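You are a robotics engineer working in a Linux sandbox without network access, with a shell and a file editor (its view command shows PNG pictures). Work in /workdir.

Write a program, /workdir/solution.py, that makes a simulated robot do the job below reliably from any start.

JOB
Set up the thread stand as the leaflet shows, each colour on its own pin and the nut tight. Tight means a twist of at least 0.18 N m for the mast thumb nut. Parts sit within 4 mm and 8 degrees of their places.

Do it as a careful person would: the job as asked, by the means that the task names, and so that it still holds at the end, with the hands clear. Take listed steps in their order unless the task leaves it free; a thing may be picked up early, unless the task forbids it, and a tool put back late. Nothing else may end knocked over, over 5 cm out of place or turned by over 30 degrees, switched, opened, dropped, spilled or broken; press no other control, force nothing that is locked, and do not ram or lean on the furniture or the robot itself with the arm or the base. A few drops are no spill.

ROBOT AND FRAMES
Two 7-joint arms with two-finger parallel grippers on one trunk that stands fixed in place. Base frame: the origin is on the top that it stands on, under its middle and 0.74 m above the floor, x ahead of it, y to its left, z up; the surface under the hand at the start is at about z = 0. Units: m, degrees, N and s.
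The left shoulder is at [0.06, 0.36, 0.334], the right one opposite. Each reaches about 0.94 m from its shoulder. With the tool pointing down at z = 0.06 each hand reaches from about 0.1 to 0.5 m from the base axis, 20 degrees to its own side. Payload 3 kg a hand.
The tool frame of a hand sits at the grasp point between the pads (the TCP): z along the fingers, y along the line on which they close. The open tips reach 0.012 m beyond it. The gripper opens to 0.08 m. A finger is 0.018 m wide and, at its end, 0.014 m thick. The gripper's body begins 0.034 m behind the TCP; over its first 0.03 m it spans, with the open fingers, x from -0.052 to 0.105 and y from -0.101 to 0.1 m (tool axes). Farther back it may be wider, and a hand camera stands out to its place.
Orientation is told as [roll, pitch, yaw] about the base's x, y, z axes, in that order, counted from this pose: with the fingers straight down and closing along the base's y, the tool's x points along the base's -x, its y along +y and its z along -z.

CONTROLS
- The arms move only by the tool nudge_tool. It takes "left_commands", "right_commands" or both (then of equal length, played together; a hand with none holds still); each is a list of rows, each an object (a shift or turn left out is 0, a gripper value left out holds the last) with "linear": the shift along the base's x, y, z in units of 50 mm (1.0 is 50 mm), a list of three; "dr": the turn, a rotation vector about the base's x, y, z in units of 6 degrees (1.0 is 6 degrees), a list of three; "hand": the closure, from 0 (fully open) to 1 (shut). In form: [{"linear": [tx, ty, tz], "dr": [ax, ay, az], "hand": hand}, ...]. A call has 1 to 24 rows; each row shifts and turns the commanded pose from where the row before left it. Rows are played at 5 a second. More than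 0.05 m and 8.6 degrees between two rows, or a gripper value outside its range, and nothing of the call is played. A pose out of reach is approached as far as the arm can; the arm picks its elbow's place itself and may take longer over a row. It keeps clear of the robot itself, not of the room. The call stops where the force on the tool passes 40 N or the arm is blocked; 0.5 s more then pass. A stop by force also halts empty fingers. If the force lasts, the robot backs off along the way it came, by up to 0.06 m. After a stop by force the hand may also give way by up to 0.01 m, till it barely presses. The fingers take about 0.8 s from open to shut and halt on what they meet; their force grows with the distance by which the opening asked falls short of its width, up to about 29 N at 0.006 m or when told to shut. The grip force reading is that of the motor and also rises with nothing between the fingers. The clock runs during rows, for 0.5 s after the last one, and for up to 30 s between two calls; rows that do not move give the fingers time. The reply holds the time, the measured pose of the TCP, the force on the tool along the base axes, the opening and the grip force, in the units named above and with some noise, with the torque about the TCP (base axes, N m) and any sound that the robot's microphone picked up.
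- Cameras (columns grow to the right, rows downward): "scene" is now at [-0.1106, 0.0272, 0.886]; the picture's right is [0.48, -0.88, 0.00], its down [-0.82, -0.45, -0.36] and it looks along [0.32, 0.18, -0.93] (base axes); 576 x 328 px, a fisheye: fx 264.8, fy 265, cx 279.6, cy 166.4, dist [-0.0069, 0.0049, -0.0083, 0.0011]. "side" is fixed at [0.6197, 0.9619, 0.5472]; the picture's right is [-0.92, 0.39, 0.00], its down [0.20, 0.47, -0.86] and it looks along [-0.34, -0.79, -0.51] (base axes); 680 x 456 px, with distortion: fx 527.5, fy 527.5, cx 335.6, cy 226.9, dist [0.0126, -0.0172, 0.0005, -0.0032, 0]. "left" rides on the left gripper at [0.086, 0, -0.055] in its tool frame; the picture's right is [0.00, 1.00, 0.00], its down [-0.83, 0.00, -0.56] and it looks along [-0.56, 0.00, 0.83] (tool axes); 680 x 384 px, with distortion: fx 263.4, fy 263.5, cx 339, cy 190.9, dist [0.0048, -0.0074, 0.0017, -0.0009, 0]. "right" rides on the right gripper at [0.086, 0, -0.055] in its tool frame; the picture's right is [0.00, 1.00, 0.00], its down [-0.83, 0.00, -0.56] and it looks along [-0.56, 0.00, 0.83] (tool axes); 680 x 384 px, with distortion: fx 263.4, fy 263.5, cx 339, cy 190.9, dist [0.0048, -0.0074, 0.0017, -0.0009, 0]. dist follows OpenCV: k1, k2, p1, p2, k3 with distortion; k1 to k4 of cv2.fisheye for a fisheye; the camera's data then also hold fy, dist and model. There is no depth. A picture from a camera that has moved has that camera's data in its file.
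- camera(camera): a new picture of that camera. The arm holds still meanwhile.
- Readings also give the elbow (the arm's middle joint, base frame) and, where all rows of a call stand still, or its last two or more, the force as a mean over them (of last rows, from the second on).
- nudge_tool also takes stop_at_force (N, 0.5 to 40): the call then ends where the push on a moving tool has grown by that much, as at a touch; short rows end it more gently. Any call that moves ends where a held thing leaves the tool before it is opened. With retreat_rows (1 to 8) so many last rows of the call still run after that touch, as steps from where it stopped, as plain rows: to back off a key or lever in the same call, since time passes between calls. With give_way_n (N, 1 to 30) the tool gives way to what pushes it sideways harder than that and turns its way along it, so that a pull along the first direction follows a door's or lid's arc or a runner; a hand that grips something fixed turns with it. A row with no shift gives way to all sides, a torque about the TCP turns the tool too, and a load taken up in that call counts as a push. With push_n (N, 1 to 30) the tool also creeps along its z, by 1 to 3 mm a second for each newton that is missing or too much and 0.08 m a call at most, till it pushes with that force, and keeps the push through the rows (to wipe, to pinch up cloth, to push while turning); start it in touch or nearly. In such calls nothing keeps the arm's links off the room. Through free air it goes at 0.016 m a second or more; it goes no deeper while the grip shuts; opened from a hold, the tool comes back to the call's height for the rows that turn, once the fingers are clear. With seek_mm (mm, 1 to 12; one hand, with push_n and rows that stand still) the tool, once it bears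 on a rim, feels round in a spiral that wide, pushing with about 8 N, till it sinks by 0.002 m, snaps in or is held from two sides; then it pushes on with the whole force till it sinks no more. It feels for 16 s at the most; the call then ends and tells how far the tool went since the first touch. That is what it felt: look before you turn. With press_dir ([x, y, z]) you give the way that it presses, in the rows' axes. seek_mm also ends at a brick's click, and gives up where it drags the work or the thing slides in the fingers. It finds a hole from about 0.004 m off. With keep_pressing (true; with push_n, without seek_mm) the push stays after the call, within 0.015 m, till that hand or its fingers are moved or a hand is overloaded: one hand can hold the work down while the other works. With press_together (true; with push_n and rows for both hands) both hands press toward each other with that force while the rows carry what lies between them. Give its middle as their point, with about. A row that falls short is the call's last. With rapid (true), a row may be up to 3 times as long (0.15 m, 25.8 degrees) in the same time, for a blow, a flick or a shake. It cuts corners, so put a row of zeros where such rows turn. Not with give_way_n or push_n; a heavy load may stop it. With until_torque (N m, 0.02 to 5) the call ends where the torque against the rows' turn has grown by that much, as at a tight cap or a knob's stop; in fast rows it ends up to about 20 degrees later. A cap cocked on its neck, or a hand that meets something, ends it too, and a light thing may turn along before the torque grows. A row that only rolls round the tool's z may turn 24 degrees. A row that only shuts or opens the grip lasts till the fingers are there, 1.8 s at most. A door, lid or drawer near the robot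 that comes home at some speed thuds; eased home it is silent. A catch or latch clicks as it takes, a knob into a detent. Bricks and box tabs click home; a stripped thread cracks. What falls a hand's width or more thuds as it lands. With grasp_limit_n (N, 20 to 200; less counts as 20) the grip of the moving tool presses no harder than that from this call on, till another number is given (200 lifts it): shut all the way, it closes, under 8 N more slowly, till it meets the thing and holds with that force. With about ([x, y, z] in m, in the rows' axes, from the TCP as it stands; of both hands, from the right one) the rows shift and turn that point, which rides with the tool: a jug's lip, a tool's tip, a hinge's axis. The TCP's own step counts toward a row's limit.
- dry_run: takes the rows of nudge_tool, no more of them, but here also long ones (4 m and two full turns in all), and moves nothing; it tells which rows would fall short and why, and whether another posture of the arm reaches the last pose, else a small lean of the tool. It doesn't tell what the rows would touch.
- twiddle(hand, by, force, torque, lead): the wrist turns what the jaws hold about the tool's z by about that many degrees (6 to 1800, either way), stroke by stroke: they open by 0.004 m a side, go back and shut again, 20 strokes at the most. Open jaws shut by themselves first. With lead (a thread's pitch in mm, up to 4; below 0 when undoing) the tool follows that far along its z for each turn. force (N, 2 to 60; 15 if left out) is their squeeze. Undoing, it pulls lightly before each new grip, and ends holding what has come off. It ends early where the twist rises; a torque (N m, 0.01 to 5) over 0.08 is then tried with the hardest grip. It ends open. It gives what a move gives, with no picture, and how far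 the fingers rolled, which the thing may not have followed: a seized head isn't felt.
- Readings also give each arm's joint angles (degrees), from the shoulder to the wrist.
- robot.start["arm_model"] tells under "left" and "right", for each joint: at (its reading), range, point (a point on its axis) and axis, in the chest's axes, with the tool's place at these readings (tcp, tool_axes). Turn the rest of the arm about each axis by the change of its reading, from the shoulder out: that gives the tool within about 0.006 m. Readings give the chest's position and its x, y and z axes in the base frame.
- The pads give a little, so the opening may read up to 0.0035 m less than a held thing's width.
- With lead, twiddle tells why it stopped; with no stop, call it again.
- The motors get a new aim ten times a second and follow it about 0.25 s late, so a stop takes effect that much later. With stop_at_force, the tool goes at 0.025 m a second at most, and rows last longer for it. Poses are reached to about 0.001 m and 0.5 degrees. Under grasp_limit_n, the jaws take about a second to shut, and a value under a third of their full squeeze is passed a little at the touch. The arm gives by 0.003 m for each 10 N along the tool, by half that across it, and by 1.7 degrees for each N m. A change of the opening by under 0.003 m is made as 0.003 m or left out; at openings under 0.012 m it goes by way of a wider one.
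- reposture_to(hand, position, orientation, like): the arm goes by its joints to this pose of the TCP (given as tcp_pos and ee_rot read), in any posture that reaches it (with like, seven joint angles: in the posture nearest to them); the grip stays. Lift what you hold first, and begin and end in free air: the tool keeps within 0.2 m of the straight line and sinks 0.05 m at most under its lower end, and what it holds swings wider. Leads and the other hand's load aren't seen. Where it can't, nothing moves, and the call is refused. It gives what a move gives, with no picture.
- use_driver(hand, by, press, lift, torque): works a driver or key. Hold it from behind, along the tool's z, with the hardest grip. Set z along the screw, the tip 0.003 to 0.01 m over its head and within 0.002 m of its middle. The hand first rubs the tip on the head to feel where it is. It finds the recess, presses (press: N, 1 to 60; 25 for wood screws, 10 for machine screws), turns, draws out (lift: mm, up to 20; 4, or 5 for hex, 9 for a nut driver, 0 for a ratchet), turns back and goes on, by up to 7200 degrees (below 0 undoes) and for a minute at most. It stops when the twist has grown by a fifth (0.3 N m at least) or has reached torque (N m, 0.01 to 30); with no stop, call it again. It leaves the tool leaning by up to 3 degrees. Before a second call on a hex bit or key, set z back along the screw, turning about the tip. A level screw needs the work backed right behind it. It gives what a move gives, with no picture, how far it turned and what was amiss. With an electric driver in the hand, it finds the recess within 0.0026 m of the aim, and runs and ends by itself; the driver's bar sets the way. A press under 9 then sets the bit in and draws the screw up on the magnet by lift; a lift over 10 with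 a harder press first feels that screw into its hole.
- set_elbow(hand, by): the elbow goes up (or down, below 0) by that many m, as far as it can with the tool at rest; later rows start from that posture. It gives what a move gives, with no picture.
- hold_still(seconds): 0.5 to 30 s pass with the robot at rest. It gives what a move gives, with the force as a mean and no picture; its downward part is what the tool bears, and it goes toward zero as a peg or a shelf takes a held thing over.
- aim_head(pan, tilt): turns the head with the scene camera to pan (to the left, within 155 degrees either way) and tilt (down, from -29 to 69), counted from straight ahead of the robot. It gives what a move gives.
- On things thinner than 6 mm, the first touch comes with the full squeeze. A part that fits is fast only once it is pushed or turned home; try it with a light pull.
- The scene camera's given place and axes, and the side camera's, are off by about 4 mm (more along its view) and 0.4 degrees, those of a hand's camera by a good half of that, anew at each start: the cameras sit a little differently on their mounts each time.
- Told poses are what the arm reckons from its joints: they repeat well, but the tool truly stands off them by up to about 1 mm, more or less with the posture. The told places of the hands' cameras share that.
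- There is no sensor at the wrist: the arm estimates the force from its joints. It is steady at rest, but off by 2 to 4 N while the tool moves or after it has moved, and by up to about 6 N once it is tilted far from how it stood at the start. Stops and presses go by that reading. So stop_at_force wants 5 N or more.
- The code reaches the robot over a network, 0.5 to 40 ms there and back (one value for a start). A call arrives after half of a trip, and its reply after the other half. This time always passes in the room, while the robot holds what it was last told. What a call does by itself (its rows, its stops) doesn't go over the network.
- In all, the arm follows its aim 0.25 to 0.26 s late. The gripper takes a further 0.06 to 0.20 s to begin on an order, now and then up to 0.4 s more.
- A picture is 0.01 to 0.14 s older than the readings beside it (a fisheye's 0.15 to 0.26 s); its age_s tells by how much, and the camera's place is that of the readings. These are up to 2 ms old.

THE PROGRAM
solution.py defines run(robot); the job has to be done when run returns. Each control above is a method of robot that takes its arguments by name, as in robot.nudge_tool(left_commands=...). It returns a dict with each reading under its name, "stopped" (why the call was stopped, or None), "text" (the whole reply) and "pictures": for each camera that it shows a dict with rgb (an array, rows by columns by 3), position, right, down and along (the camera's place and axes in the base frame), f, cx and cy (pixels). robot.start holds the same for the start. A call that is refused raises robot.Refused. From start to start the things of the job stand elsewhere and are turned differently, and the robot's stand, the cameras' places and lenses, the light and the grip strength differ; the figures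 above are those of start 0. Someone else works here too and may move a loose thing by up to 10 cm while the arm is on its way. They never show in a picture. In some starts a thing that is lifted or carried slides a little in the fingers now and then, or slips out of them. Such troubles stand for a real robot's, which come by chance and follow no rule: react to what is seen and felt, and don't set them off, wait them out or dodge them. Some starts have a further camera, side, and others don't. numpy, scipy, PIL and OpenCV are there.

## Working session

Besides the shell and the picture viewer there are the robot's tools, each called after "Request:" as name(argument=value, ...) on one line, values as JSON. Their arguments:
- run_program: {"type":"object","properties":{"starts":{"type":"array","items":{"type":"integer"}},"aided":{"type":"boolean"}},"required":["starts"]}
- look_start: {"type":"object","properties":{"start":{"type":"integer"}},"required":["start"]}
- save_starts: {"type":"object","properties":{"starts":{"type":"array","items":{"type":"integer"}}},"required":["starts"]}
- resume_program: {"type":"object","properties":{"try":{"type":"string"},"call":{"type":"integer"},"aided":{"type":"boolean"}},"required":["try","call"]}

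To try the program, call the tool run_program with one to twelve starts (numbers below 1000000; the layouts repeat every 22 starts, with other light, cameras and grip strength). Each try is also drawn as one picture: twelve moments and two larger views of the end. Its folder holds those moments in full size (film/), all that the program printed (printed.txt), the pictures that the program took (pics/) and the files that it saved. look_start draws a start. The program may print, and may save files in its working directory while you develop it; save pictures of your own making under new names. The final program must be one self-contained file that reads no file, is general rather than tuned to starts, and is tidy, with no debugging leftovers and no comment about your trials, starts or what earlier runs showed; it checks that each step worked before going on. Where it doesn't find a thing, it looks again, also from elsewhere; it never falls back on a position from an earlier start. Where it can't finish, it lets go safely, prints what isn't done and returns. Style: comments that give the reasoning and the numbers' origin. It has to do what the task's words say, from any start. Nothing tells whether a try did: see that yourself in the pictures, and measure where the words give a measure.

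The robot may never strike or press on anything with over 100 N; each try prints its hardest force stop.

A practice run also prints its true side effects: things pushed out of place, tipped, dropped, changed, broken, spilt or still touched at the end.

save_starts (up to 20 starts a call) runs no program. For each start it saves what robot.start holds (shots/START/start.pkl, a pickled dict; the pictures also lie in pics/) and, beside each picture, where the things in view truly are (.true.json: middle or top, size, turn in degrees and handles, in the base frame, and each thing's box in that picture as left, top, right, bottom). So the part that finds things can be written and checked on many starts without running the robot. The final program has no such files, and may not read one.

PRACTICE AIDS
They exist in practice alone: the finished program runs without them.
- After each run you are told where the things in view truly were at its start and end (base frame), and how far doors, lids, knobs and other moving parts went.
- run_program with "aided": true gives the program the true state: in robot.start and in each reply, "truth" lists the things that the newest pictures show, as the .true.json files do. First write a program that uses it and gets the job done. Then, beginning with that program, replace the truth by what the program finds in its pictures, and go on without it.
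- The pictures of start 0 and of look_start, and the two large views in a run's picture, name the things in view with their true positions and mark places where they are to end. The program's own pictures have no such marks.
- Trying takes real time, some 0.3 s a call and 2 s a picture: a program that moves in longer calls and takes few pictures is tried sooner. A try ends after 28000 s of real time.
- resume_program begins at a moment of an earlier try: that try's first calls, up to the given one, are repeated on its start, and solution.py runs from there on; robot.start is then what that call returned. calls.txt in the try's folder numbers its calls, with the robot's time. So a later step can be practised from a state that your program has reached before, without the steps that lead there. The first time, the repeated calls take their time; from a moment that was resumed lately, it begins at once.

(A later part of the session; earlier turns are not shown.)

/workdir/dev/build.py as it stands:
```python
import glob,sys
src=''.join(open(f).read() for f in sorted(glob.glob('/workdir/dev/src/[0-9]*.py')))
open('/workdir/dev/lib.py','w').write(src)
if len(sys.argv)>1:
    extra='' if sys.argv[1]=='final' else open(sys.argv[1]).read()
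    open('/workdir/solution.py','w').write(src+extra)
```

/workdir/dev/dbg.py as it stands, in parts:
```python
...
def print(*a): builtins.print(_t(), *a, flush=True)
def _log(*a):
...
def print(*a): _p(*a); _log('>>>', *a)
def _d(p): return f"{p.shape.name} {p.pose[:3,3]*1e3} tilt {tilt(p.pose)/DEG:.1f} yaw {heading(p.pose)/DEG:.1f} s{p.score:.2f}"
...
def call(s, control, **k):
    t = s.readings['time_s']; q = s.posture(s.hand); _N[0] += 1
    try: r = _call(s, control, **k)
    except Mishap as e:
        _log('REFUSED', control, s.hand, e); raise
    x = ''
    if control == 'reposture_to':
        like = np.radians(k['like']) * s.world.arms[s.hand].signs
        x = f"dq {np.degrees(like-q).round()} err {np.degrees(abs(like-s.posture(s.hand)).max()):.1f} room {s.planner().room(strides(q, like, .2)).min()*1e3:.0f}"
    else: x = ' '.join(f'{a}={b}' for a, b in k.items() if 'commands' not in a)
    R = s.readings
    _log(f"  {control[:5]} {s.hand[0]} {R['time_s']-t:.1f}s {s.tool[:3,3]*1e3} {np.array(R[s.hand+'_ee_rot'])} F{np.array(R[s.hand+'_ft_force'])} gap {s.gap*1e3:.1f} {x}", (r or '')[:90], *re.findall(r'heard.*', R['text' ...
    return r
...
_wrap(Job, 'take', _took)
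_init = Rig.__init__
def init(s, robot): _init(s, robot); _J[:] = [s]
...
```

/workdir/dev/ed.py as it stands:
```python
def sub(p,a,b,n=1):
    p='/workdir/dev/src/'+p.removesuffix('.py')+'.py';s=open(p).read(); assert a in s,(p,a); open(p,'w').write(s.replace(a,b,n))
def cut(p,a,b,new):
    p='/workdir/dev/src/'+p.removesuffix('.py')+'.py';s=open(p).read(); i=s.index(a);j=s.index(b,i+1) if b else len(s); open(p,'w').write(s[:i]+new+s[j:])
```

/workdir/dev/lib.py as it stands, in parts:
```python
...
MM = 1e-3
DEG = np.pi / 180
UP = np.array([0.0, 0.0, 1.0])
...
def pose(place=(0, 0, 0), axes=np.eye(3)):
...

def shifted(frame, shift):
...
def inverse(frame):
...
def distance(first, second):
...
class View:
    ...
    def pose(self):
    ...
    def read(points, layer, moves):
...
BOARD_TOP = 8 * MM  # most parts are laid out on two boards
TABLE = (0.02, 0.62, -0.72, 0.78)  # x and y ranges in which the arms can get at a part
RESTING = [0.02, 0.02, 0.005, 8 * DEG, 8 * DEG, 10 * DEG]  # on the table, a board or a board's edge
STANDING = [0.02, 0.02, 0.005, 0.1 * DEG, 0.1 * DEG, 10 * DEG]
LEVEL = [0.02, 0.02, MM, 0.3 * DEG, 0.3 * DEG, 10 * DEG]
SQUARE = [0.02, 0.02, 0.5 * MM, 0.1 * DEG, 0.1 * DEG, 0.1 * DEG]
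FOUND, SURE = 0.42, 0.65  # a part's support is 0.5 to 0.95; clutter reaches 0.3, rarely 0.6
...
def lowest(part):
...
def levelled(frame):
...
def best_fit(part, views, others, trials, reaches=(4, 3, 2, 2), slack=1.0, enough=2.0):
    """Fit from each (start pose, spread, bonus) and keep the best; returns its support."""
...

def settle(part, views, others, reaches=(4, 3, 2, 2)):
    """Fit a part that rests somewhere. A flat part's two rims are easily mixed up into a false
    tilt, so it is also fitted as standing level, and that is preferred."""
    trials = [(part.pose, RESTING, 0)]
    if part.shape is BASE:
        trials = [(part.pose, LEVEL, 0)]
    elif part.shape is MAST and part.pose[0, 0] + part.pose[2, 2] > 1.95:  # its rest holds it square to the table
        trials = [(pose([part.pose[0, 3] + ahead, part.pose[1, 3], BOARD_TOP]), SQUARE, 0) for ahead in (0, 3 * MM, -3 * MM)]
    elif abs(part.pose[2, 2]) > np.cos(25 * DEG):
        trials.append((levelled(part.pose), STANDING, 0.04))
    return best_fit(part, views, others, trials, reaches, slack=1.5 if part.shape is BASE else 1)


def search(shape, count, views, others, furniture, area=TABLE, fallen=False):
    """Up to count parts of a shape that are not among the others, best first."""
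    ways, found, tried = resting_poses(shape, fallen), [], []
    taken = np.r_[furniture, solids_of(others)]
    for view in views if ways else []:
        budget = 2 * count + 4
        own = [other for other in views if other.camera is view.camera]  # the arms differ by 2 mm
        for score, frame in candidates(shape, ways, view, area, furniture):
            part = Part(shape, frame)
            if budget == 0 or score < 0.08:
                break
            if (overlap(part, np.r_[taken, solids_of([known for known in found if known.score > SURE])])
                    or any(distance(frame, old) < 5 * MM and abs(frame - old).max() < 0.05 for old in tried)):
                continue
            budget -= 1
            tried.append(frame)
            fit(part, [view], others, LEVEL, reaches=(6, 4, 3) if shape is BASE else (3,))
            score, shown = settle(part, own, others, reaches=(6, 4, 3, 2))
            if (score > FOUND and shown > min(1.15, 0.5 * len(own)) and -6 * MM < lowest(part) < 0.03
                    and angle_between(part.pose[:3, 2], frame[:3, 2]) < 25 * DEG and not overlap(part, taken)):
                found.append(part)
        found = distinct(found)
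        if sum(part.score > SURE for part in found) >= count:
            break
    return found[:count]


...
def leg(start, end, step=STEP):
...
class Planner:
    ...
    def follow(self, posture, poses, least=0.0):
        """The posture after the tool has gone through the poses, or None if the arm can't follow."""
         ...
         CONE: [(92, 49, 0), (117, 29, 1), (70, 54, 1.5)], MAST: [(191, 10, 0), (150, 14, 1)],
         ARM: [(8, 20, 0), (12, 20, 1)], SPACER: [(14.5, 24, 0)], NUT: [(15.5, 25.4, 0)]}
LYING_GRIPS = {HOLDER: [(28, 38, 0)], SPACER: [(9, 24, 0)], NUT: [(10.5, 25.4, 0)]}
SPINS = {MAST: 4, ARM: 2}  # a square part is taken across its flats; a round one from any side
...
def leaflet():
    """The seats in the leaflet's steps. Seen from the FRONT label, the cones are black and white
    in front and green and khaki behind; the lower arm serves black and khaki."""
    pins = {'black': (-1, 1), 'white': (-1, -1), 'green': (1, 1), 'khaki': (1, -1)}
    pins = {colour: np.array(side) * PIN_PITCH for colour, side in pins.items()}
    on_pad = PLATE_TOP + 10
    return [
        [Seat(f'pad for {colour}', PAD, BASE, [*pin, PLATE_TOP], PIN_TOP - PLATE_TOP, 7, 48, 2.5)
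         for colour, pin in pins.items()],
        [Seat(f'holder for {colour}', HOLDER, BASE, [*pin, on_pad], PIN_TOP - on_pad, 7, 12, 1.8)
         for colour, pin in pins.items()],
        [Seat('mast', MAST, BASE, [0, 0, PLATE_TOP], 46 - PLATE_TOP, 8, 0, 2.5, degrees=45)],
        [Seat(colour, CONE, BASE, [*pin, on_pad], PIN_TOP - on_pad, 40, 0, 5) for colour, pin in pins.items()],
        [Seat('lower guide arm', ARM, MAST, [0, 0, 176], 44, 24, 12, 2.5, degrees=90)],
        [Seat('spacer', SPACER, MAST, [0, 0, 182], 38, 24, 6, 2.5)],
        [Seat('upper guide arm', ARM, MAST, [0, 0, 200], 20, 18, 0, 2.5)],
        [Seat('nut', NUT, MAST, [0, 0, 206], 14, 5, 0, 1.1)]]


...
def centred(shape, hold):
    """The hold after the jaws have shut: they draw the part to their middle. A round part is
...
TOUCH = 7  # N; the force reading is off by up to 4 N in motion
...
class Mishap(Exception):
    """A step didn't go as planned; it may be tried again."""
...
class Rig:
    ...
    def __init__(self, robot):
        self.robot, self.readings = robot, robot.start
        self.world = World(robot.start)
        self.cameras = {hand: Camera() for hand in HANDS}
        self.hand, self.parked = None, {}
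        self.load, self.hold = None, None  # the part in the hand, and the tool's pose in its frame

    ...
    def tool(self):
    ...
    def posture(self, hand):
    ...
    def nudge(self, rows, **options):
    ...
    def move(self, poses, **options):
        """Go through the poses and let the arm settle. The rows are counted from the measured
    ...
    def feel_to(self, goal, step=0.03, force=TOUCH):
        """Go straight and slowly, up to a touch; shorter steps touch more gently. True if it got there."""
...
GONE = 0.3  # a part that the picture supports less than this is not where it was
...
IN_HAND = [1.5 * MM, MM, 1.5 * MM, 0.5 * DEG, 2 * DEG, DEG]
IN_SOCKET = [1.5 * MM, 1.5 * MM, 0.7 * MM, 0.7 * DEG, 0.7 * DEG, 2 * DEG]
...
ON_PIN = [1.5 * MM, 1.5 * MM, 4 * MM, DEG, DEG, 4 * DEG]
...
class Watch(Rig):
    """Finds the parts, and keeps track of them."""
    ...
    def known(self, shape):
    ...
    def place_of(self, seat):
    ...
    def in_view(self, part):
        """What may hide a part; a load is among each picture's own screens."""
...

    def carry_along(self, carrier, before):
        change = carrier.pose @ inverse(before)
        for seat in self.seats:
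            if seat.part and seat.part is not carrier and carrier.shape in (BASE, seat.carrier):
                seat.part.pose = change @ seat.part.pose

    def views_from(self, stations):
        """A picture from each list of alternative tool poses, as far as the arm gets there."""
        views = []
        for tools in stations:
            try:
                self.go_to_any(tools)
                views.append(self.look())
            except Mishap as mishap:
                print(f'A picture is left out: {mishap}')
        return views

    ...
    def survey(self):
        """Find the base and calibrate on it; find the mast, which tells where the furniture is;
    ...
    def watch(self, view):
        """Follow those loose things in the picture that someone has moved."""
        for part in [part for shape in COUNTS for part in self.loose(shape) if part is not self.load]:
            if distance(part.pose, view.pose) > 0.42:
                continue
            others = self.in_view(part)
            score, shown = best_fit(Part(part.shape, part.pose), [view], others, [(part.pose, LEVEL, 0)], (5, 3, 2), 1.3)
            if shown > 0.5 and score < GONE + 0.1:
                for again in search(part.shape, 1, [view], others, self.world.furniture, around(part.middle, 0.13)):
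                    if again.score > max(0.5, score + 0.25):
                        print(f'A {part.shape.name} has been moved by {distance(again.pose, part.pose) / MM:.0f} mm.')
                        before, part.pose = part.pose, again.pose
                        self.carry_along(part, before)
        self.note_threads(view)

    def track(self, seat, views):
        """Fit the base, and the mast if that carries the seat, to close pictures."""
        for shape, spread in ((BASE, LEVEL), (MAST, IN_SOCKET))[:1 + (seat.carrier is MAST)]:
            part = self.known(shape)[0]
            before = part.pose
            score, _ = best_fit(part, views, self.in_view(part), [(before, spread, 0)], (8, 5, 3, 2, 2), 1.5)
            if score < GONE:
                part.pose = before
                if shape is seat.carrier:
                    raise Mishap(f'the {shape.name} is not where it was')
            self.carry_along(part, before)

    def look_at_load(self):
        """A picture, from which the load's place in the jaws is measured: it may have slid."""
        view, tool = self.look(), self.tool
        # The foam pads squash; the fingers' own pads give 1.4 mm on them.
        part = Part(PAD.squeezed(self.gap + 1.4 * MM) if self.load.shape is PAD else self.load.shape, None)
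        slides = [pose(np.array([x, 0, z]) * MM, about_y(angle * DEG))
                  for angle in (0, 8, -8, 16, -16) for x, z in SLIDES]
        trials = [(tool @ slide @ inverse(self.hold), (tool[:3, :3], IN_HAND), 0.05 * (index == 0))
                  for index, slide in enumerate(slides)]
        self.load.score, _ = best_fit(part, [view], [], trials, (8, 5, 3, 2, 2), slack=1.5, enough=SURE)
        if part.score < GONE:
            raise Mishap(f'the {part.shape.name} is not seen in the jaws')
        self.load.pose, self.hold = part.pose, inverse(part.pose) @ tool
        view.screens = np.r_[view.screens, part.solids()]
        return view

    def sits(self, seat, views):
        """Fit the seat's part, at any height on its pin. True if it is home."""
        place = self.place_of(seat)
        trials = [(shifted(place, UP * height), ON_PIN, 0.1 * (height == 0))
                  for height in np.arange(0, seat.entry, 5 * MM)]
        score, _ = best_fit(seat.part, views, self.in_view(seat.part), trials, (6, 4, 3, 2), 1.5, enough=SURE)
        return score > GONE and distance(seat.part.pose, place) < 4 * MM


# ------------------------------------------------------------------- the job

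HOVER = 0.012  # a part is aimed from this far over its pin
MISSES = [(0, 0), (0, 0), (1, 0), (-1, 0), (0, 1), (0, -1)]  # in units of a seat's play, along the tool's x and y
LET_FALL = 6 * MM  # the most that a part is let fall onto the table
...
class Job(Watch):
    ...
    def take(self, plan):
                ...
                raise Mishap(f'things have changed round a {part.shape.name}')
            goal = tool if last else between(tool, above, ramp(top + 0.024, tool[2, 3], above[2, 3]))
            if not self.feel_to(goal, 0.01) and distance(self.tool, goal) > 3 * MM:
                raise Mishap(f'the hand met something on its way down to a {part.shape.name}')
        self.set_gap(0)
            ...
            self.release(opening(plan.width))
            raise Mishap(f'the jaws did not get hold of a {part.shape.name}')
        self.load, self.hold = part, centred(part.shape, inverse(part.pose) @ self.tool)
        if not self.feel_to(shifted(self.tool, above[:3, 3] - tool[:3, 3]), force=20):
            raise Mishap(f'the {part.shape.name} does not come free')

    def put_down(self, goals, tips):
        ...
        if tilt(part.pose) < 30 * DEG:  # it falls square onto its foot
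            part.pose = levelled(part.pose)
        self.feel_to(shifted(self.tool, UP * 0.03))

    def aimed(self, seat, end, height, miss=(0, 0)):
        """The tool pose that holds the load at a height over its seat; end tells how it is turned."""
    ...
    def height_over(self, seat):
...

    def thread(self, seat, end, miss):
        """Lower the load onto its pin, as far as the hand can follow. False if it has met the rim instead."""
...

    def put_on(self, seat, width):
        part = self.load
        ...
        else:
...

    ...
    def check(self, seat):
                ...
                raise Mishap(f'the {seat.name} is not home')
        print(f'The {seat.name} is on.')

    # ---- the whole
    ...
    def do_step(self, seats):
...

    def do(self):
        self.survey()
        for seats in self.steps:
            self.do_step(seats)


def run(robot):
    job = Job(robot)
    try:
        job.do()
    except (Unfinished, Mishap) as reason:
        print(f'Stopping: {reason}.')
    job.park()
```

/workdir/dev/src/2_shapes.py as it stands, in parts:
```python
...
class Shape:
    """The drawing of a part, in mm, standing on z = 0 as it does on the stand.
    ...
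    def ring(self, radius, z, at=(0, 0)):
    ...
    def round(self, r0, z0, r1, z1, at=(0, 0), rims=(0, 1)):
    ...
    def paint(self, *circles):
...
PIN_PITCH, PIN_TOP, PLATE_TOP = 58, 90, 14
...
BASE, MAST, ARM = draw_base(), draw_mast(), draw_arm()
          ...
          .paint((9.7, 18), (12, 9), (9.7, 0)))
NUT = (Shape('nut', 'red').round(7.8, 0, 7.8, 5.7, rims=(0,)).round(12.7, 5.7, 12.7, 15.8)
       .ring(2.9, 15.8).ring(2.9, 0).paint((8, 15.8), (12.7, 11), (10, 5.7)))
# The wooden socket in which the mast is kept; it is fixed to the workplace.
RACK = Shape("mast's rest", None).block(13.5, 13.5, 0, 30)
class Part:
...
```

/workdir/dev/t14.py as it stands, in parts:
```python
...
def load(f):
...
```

View /workdir/pics/m.png

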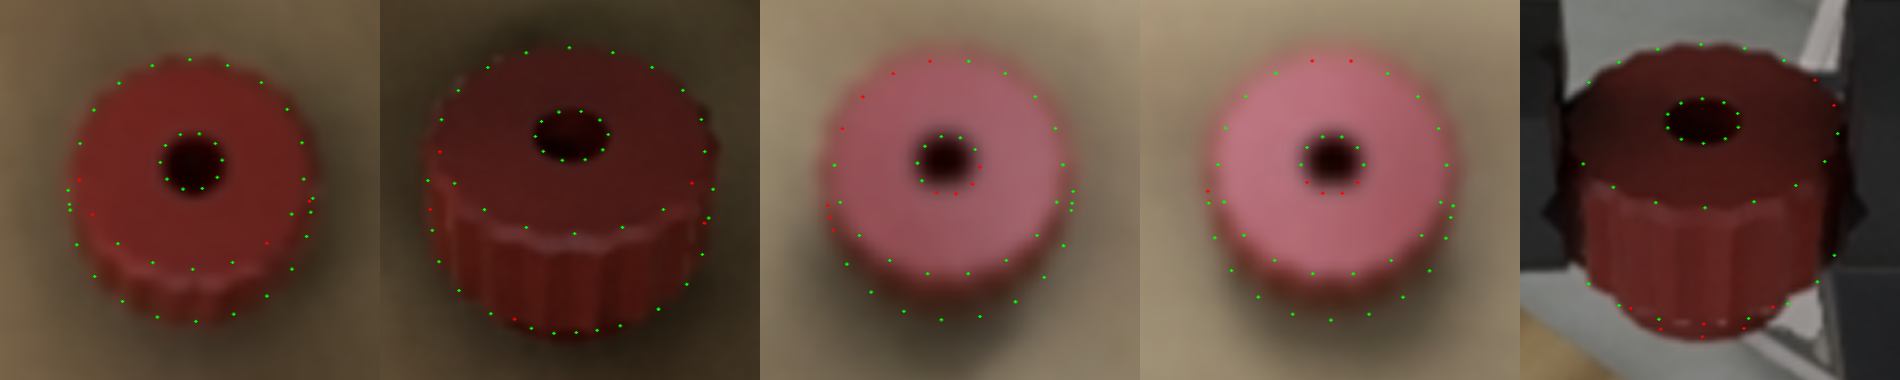

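```bash
cd /workdir/dev; export OMP_NUM_THREADS=1; python3 - <<'EOF'
from ed import *
cut('2_shapes','NUT = (Shape','# The wooden socket','''NUT = (Shape('nut', 'red').round(7.8, 0, 7.8, 6, rims=(0,)).round(12.5, 6, 12.5, 16.6, rims=(0,))
       .ring(11.4, 17.1).ring(3.1, 17.1).ring(3.1, 0).paint((8, 17.1), (12.5, 11), (10, 6)))
''')
sub('7_grips','NUT: [(15.5, 25.4, 0)]','NUT: [(15.5, 25, 0)]')
sub('7_grips','NUT: [(10.5, 25.4, 0)]','NUT: [(11.5, 25, 0)]')
# settle on known levels
sub('4_search','STANDING = [0.02, 0.02, 0.005, 0.1 * DEG','STANDING = [0.02, 0.02, MM, 0.1 * DEG')
sub('4_search','''TABLE = (''','''SAG = MM  # the arms reckon everything about this much too high
FLOORS = np.array([0, BOARD_TOP, PLATE_TOP * MM]) + SAG
TABLE = (''')
cut('4_search','def settle(','def search(','''def on_level(part, level, eye):
    """The part's pose, moved along the line of sight till it rests on that level."""
    sight = part.middle - eye
    return shifted(part.pose, sight / sight[2] * (level - lowest(part)))


def settle(part, views, others, reaches=(4, 3, 2, 2)):
    """Fit a part that rests somewhere. A picture tells little about its distance, and a flat part's
    rims are easily mixed up into a false tilt; so it is preferred as standing level on a floor."""
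    trials, eye = [(part.pose, RESTING, 0)], views[0].pose[:3, 3]
    if part.shape is BASE:
        trials = [(part.pose, LEVEL, 0)]
    elif part.shape is MAST and part.pose[0, 0] + part.pose[2, 2] > 1.95:  # its rest holds it square to the table
        trials = [(pose([part.pose[0, 3] + ahead, part.pose[1, 3], FLOORS[1]]), SQUARE, 0) for ahead in (0, 3 * MM, -3 * MM)]
    elif abs(part.pose[2, 2]) > np.cos(25 * DEG):
        upright = Part(part.shape, levelled(part.pose))
        trials += [(on_level(upright, level, eye), STANDING, 0.07 - abs(level - lowest(part)) / 0.15)
                   for level in FLOORS if abs(level - lowest(part)) < 7 * MM]
    return best_fit(part, views, others, trials, reaches, slack=1.5 if part.shape is BASE else 1)


''')
# anchored hold
sub('8_rig','''        self.load, self.hold = None, None  # the part in the hand, and the tool's pose in its frame''',
'''        self.load = None  # the part in the hand
        self.grasp, self.hold = None, None  # the tool's pose in its frame: when it was taken, and now''')
sub('9b_job','''        self.load, self.hold = part, centred(part.shape, inverse(part.pose) @ self.tool)
''','''        self.load, self.grasp = part, centred(part.shape, inverse(part.pose) @ self.tool)
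        self.hold = self.grasp
''')
cut('9a_watch','        trials = [(tool @ slide @','        self.load.score','''        holds = [self.grasp, self.hold] + [self.grasp @ inverse(slide) for slide in slides[1:]]
        trials = [(tool @ inverse(hold), (tool[:3, :3], IN_HAND), 0.05 * (index == 0)) for index, hold in enumerate(holds)]
''')
cut('9a_watch','    def carry_along(','    def views_from','''    def carry_along(self, moved, before):
        """What sits on the base moves with it, and the mast with all that it carries."""
        change = moved.pose @ inverse(before)
        for seat in self.seats:
            if seat.part not in (None, moved) and (moved.shape is BASE or MAST in (seat.shape, seat.carrier)):
                seat.part.pose = change @ seat.part.pose

''')
sub('9a_watch','''                        print(f'A {part.shape.name} has been moved by {distance(again.pose, part.pose) / MM:.0f} mm.')
                        before, part.pose = part.pose, again.pose
                        self.carry_along(part, before)
''','''                        before, part.pose = part.pose, again.pose
                        if part.shape is BASE:
                            self.carry_along(part, before)
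''')
cut('9a_watch','    def track(','    def look_at_load','''    def track(self, seat, views):
        """Fit the base to close pictures; and for a seat on the mast, which has play in its socket,
        also the mast or the topmost guide arm, which hides it."""
        marks = [(self.known(BASE)[0], LEVEL)]
        if seat.carrier is MAST:
            below = self.seats[:self.seats.index(seat)]
            marks.append(([other.part for other in below if other.shape in (MAST, ARM)][-1], IN_SOCKET))
        for part, spread in marks:
            before = part.pose
            score, shown = best_fit(part, views, self.in_view(part), [(before, spread, 0)], (8, 5, 3, 2, 2), 1.5)
            if score < GONE or shown < 0.25:
                part.pose = before
                if shown > 0.3 * len(views) and part is marks[-1][0]:
                    raise Mishap(f'the {part.shape.name} is not where it was')
            self.carry_along(part, before)

''')
cut('9a_watch','    def sits(',None,'''    def sits(self, seat, views):
        """Fit the seat's part, at any height on its pin. True if it is home."""
        part, place = seat.part, self.place_of(seat)
        trials = [(shifted(place, UP * height), ON_PIN, 0.1 * (height == 0))
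                  for height in np.arange(0, seat.entry, 5 * MM)]
        score, _ = best_fit(part, views, self.in_view(part), trials, (6, 4, 3, 2), 1.5, enough=SURE)
        if score < GONE or distance(part.pose, place) > 4 * MM:
            return False
        part.pose = place
        return True
''')
sub('9b_job','''MISSES = [(0, 0), (0, 0), (1, 0), (-1, 0), (0, 1), (0, -1)]  # in units of a seat's play, along the tool's x and y''',
'''# Where to try, in units of a seat's play along the tool's x and y. The camera judges x worst.
MISSES = [(0, 0), (1, 0), (-1, 0), (2, 0), (-2, 0), (0, 1), (0, -1)]''')
sub('7_grips','14, 5, 0, 1.1)','14, 5, 0, 1.4)')
cut('9b_job','    def thread(','    def put_on(','''    def lower(self, seat, height, step, **options):
        """Go along the seat's axis till the load is at this height over it."""
        shift = self.place_of(seat)[:3, 2] * (height - self.height_over(seat))
        self.move(leg(self.tool, shifted(self.tool, shift), step), **options)

    def thread(self, seat, end, miss):
        """Lower the load onto its pin, as far as the hand can follow. False if it has met the rim instead."""
        self.feel_to(self.aimed(seat, end, seat.entry + 3 * MM, miss), 3 * MM)
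        self.lower(seat, seat.entry - 5 * MM, 2 * MM, stop_at_force=TOUCH)
        if seat.shape is NUT:
            return self.start_thread(seat)
        least = end[2, 3] - seat.local[2, 3]
        if self.height_over(seat) < seat.entry - 2 * MM:  # the tip is in the hole: let it guide the hand
            self.lower(seat, least - MM, 4 * MM, stop_at_force=12, give_way_n=3)
        return self.height_over(seat) < least + 4 * MM

    def start_thread(self, seat):
        """A light push while it turns centres the nut on the stud's tip and starts the thread."""
        spare = self.world.arms[self.hand].limits[1, 6] - self.posture(self.hand)[6] - 15 * DEG
        rows = int(np.clip(spare / (12 * DEG), 1, 20))
        self.nudge([{'dr': [0, 0, -2]}] * rows, push_n=5)
        if self.height_over(seat) < seat.entry - seat.lead:
            return True
        self.lower(seat, seat.entry + HOVER, 0.01, stop_at_force=TOUCH)
        self.nudge([{'dr': [0, 0, 2]}] * rows)
        return False

''')
sub('9b_job','''            part.pose = levelled(part.pose)
        self.feel_to''','''            part.pose = levelled(part.pose)
        part.pose = shifted(part.pose, UP * (lowest(Part(part.shape, goals[0])) + SAG - lowest(part)))
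        self.feel_to''')
cut('9b_job','    def do(self):',None,'''    def do(self):
        self.survey()
        for seats in self.steps:
            self.do_step(seats)

    def finish(self):
        """Let go of any load, get both hands clear, and say what isn't done."""
        for action in (self.set_aside, self.park):
            try:
                if self.load or action == self.park:
                    action()
            except (Unfinished, Mishap) as reason:
                print(f'At the end: {reason}.')
        left = [seat.name for seat in self.seats if seat.part is None] + ['tightening the nut'] * (not self.tight)
        print(f'Not done: {", ".join(left)}.' if left else 'The thread stand is set up, and its nut is tight.')


def run(robot):
    job = Job(robot)
    try:
        job.do()
    except (Unfinished, Mishap) as reason:
        print(f'Stopping: {reason}.')
    job.finish()
''')
sub('9b_job',"        print(f'The {seat.name} is on.')\n","")
s=open('dbg.py').read()
s=s.replace("_init = Rig","""_watch = Watch.watch
def watch(s, v):
    b = [(p, p.pose) for p in s.world.parts]; _watch(s, v)
    for p, T in b:
        if distance(p.pose, T) > 1e-4 and p is not s.load: _log('MOVED', _d(p), f'by {distance(p.pose, T)*1e3:.0f}')
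Watch.watch = watch
_init = Rig""")
s=s.replace("(r or '')[:90]","(r or '')[:200 if control == 'twiddle' else 70]")
open('dbg.py','w').write(s)
EOF
python3 build.py; python3 build.py dbg.py
```

```text
(no output)
```

Request:
run_program(starts=[44,45,49,53], aided=true)

```text
start 44: the program ran to its end; ended at 588 s after 346 calls; force stops 0; side effects: ts cone green is still touched; picture: runs/020_start44/film.png
truly, at the start (base frame, m): thread stand base middle [0.348, 0.154, 0.045], turned -89.0 degrees; cone pad middle [0.229, -0.007, 0.013], turned 28.0 degrees; cone holder middle [0.42, -0.01, 0.033], turned -90.0 degrees; overlock cone middle [0.345, 0.332, 0.067], turned -94.0 degrees; cone pad middle [0.253, -0.1, 0.013], turned -90.0 degrees; cone holder middle [0.415, -0.09, 0.033], turned -90.0 degrees; overlock cone middle [0.296, 0.424, 0.067], turned 9.0 degrees; cone pad middle [0.138, -0.19, 0.005], turned -128.0 degrees; cone holder middle [0.466, -0.197, 0.033], turned -143.0 degrees; overlock cone middle [0.252, 0.338, 0.067], turned -94.0 degrees; cone pad middle [0.34, -0.012, 0.013], turned -90.0 degrees; cone holder middle [0.485, -0.06, 0.033], turned -90.0 degrees; overlock cone middle [0.403, 0.424, 0.067], turned -72.0 degrees; square mast middle [0.483, -0.145, 0.118], turned -90.0 degrees; thread guide arm middle [0.321, 0.522, 0.018], turned -4.0 degrees; thread guide arm middle [0.324, 0.572, 0.018], turned -4.0 degrees
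truly, at the end (base frame, m): thread stand base middle [0.348, 0.154, 0.045], turned -89.0 degrees; cone pad middle [0.288, 0.21, 0.019], turned 100.0 degrees; cone holder middle [0.292, 0.094, 0.049], turned -68.0 degrees; overlock cone middle [0.344, 0.332, 0.149], turned -94.0 degrees; cone pad middle [0.404, 0.213, 0.019], turned -48.0 degrees; cone holder middle [0.288, 0.211, 0.049], turned -69.0 degrees; overlock cone middle [0.296, 0.424, 0.067], turned 9.0 degrees; cone pad middle [0.407, 0.097, 0.019], turned -62.0 degrees; cone holder middle [0.408, 0.097, 0.049], turned -112.0 degrees; overlock cone middle [0.252, 0.338, 0.067], turned -94.0 degrees; cone pad middle [0.291, 0.094, 0.019], turned -78.0 degrees; cone holder middle [0.405, 0.213, 0.049], turned -69.0 degrees; overlock cone middle [0.403, 0.424, 0.067], turned -72.0 degrees; square mast middle [0.348, 0.154, 0.124], turned -43.0 degrees; thread guide arm middle [0.321, 0.522, 0.018], turned -4.0 degrees; thread guide arm middle [0.324, 0.572, 0.018], turned -4.0 degrees
[  75.0   34 c53 p16] survey 18 parts
[ 565.8   75 c300 p64] Once more: the right arm fell short.
[ 566.6   76 c301 p64] Once more: the right arm fell short.
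[ 567.4   76 c302 p64] Once more: the right arm fell short.
[ 568.2   76 c303 p64] Elsewhere: the right arm fell short.
[ 569.0   76 c304 p64] Elsewhere: the right arm fell short.
[ 569.9   76 c305 p64] Elsewhere: the right arm fell short.
[ 570.8   76 c306 p64] Elsewhere: the right arm fell short.
[ 571.6   76 c307 p64] Elsewhere: the right arm fell short.
[ 572.4   76 c308 p64] Elsewhere: the right arm fell short.
[ 573.3   77 c309 p64] Elsewhere: the right arm fell short.
[ 574.1   77 c310 p64] Elsewhere: the right arm fell short.
[ 575.0   77 c311 p64] Elsewhere: the right arm fell short.
[ 575.9   77 c312 p64] Elsewhere: the right arm fell short.
[ 576.7   77 c313 p64] Elsewhere: the right arm fell short.
[ 577.5   77 c314 p64] Elsewhere: the right arm fell short.
[ 577.5   77 c314 p64] Stopping: there is nowhere to put the cone.
[ 578.3   77 c315 p64] Elsewhere: the right arm fell short.
[ 579.1   77 c316 p64] Elsewhere: the right arm fell short.
[ 579.9   77 c317 p64] Elsewhere: the right arm fell short.
[ 580.8   78 c318 p64] Elsewhere: the right arm fell short.
[ 581.6   78 c319 p64] Elsewhere: the right arm fell short.
[ 582.4   78 c320 p64] Elsewhere: the right arm fell short.
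[ 583.2   78 c321 p64] Elsewhere: the right arm fell short.
[ 584.0   78 c322 p64] Elsewhere: the right arm fell short.
[ 584.9   78 c323 p64] Elsewhere: the right arm fell short.
[ 585.7   78 c324 p64] Elsewhere: the right arm fell short.
[ 586.5   78 c325 p64] Elsewhere: the right arm fell short.
[ 587.3   78 c326 p64] Elsewhere: the right arm fell short.
[ 587.3   78 c326 p64] At the end: there is nowhere to put the cone.
[ 588.2   79 c327 p64] At the end: the right arm fell short.
[ 588.2   79 c327 p64] Not done: black, white, green, khaki, lower guide arm, spacer, upper guide arm, nut, tightening the nut.
[ 588.2   79 c327 p64] END

start 45: the program ran to its end; ended at 1183 s after 588 calls; force stops 0; side effects: none; picture: runs/020_start45/film.png
truly, at the start (base frame, m): thread stand base middle [0.355, 0.05, 0.045], turned -90.0 degrees; cone pad middle [0.181, -0.103, 0.005], turned -123.0 degrees; cone holder middle [0.42, -0.11, 0.033], turned -90.0 degrees; overlock cone middle [0.463, 0.315, 0.067], turned 6.0 degrees; cone pad middle [0.341, -0.293, 0.013], turned -30.0 degrees; cone holder middle [0.404, -0.207, 0.033], turned -142.0 degrees; overlock cone middle [0.183, 0.302, 0.059], turned -6.0 degrees; cone pad middle [0.181, -0.28, 0.005], turned 57.0 degrees; cone holder middle [0.415, -0.285, 0.033], turned -90.0 degrees; overlock cone middle [0.26, 0.238, 0.067], turned -92.0 degrees; cone pad middle [0.321, -0.14, 0.013], turned 153.0 degrees; cone holder middle [0.485, -0.102, 0.033], turned -111.0 degrees; overlock cone middle [0.374, 0.231, 0.067], turned -3.0 degrees; square mast middle [0.483, -0.245, 0.118], turned -90.0 degrees; thread guide arm middle [0.323, 0.424, 0.018], turned -2.0 degrees; thread guide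 arm middle [0.324, 0.474, 0.018], turned -2.0 degrees
truly, at the end (base frame, m): thread stand base middle [0.355, 0.05, 0.045], turned -90.0 degrees; cone pad middle [0.413, -0.008, 0.019], turned -94.0 degrees; cone holder middle [0.298, 0.108, 0.049], turned -60.0 degrees; overlock cone middle [0.414, 0.108, 0.083], turned 5.0 degrees; cone pad middle [0.297, -0.009, 0.019], turned 109.0 degrees; cone holder middle [0.297, -0.007, 0.049], turned -114.0 degrees; overlock cone middle [0.413, -0.008, 0.083], turned 4.0 degrees; cone pad middle [0.413, 0.108, 0.019], turned 29.0 degrees; cone holder middle [0.414, -0.008, 0.049], turned -70.0 degrees; overlock cone middle [0.297, 0.105, 0.083], turned -112.0 degrees; cone pad middle [0.297, 0.109, 0.019], turned 159.0 degrees; cone holder middle [0.413, 0.107, 0.049], turned -81.0 degrees; overlock cone middle [0.299, -0.007, 0.083], turned -16.0 degrees; square mast middle [0.355, 0.05, 0.124], turned -46.0 degrees; thread guide arm middle [0.355, 0.05, 0.217], turned -136.0 degrees; thread guide arm middle [0.355, 0.05, 0.193], turned -47.0 degrees
[  17.4    1 c8 p2] A picture is left out: reposture_to was refused: it found no way there; nothing moved
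[  18.7    1 c11 p3] A picture is left out: reposture_to was refused: it found no way there; nothing moved
[  61.9   23 c46 p14] survey 18 parts
[ 158.8   30 c87 p21] Once more: the pad has slipped out of the fingers.
[ 224.7   39 c117 p26] Once more: reposture_to was refused: it found no way there; nothing moved.
[ 224.7   42 c118 p26] Once more: reposture_to was refused: it found no way there; nothing moved.
[ 224.7   45 c119 p26] Once more: reposture_to was refused: it found no way there; nothing moved.
[ 224.7   49 c120 p26] Once more: reposture_to was refused: it found no way there; nothing moved.
[ 224.7   52 c121 p26] Once more: reposture_to was refused: it found no way there; nothing moved.
[ 296.9   56 c153 p32] A picture is left out: the right arm finds no way there
[ 972.5  111 c519 p102] Once more: things have changed round a nut.
[1183.0  112 c550 p107] The thread stand is set up, and its nut is tight.
[1183.0  112 c550 p107] END

start 49: the program ran to its end; ended at 954 s after 555 calls; force stops 0; side effects: none; picture: runs/020_start49/film.png
truly, at the start (base frame, m): thread stand base middle [0.355, 0.05, 0.045], turned -90.0 degrees; cone pad middle [0.253, -0.112, 0.013], turned -90.0 degrees; cone holder middle [0.42, -0.11, 0.033], turned -90.0 degrees; overlock cone middle [0.357, 0.222, 0.067], turned -90.0 degrees; cone pad middle [0.253, -0.2, 0.013], turned -90.0 degrees; cone holder middle [0.411, -0.21, 0.033], turned 127.0 degrees; overlock cone middle [0.237, 0.321, 0.067], turned 175.0 degrees; cone pad middle [0.14, -0.221, 0.005], turned -167.0 degrees; cone holder middle [0.461, -0.291, 0.033], turned 86.0 degrees; overlock cone middle [0.273, 0.236, 0.067], turned 163.0 degrees; cone pad middle [0.34, -0.112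, 0.013], turned -90.0 degrees; cone holder middle [0.485, -0.16, 0.033], turned -90.0 degrees; overlock cone middle [0.357, 0.318, 0.067], turned -90.0 degrees; square mast middle [0.483, -0.245, 0.118], turned -90.0 degrees; thread guide arm middle [0.32, 0.41, 0.018], turned 0.0 degrees; thread guide arm middle [0.32, 0.46, 0.018], turned 0.0 degrees
truly, at the end (base frame, m): thread stand base middle [0.355, 0.05, 0.045], turned -90.0 degrees; cone pad middle [0.297, 0.108, 0.019], turned -31.0 degrees; cone holder middle [0.297, -0.008, 0.049], turned -90.0 degrees; overlock cone middle [0.413, 0.108, 0.083], turned -130.0 degrees; cone pad middle [0.413, 0.109, 0.019], turned -81.0 degrees; cone holder middle [0.296, 0.108, 0.049], turned -44.0 degrees; overlock cone middle [0.413, -0.007, 0.083], turned -145.0 degrees; cone pad middle [0.413, -0.008, 0.019], turned -128.0 degrees; cone holder middle [0.414, -0.008, 0.049], turned 139.0 degrees; overlock cone middle [0.297, 0.107, 0.083], turned 143.0 degrees; cone pad middle [0.296, -0.008, 0.019], turned -78.0 degrees; cone holder middle [0.413, 0.108, 0.049], turned -70.0 degrees; overlock cone middle [0.297, -0.008, 0.083], turned -70.0 degrees; square mast middle [0.355, 0.05, 0.124], turned -45.0 degrees; thread guide arm middle [0.355, 0.05, 0.217], turned -134.0 degrees; thread guide arm middle [0.355, 0.05, 0.193], turned -44.0 degrees
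[  68.2   38 c48 p16] survey 18 parts
[ 105.9   41 c54 p18] Once more: the hand met something on its way down to a pad.
[ 895.0  113 c469 p100] Once more: things have changed round a nut.
[ 896.4  114 c471 p101] Once more: things have changed round a nut.
[ 903.0  114 c475 p103] Once more: things have changed round a nut.
[ 905.9  115 c478 p104] Once more: things have changed round a nut.
[ 912.2  115 c482 p106] Once more: things have changed round a nut.
[ 915.1  115 c485 p107] Once more: things have changed round a nut.
[ 925.7  116 c493 p108] Once more: things have changed round a nut.
[ 943.2  117 c503 p110] Once more: things have changed round a nut.
[ 946.1  117 c506 p111] Once more: things have changed round a nut.
[ 947.5  117 c508 p112] Once more: things have changed round a nut.
[ 947.5  117 c508 p112] Stopping: the tries are used up.
[ 954.0  117 c512 p112] Not done: nut, tightening the nut.
[ 954.0  117 c512 p112] END

start 53: the program ran to its end; ended at 1159 s after 585 calls; force stops 0; side effects: none; picture: runs/020_start53/film.png
truly, at the start (base frame, m): thread stand base middle [0.369, 0.149, 0.045], turned -91.0 degrees; cone pad middle [0.253, -0.012, 0.013], turned -90.0 degrees; cone holder middle [0.42, -0.01, 0.033], turned -90.0 degrees; overlock cone middle [0.375, 0.306, 0.067], turned 4.0 degrees; cone pad middle [0.253, -0.1, 0.013], turned -90.0 degrees; cone holder middle [0.415, -0.09, 0.033], turned -90.0 degrees; overlock cone middle [0.222, 0.422, 0.067], turned -17.0 degrees; cone pad middle [0.148, -0.216, 0.005], turned -91.0 degrees; cone holder middle [0.415, -0.185, 0.033], turned -90.0 degrees; overlock cone middle [0.276, 0.321, 0.067], turned -1.0 degrees; cone pad middle [0.34, -0.012, 0.013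], turned -90.0 degrees; cone holder middle [0.335, -0.104, 0.033], turned -160.0 degrees; overlock cone middle [0.472, 0.363, 0.067], turned 48.0 degrees; square mast middle [0.483, -0.145, 0.118], turned -90.0 degrees; thread guide arm middle [0.325, 0.509, 0.018], turned -1.0 degrees; thread guide arm middle [0.325, 0.559, 0.018], turned -1.0 degrees
truly, at the end (base frame, m): thread stand base middle [0.369, 0.149, 0.045], turned -91.0 degrees; cone pad middle [0.312, 0.208, 0.019], turned -41.0 degrees; cone holder middle [0.429, 0.207, 0.049], turned -81.0 degrees; overlock cone middle [0.427, 0.206, 0.083], turned 73.0 degrees; cone pad middle [0.426, 0.09, 0.019], turned -58.0 degrees; cone holder middle [0.313, 0.208, 0.049], turned -70.0 degrees; overlock cone middle [0.425, 0.09, 0.083], turned -68.0 degrees; cone pad middle [0.428, 0.207, 0.019], turned -163.0 degrees; cone holder middle [0.426, 0.091, 0.049], turned -73.0 degrees; overlock cone middle [0.314, 0.209, 0.083], turned -82.0 degrees; cone pad middle [0.309, 0.093, 0.019], turned -84.0 degrees; cone holder middle [0.31, 0.092, 0.049], turned -142.0 degrees; overlock cone middle [0.31, 0.093, 0.083], turned 97.0 degrees; square mast middle [0.369, 0.149, 0.124], turned -45.0 degrees; thread guide arm middle [0.369, 0.149, 0.217], turned 44.0 degrees; thread guide arm middle [0.369, 0.149, 0.193], turned -47.0 degrees
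[  71.3   33 c50 p16] survey 18 parts
[ 212.1   44 c111 p28] Once more: the pad has slipped out of the fingers.
[ 275.5   49 c142 p34] A picture is left out: the right arm finds no way there
[ 823.6   98 c437 p89] Once more: the lower guide arm met something over its seat.
[ 940.7  103 c507 p103] Once more: things have changed round a nut.
[ 987.6  103 c530 p107] The nut has met the rim of its seat.
[1159.5  104 c548 p109] The thread stand is set up, and its nut is tight.
[1159.5  104 c548 p109] END
```

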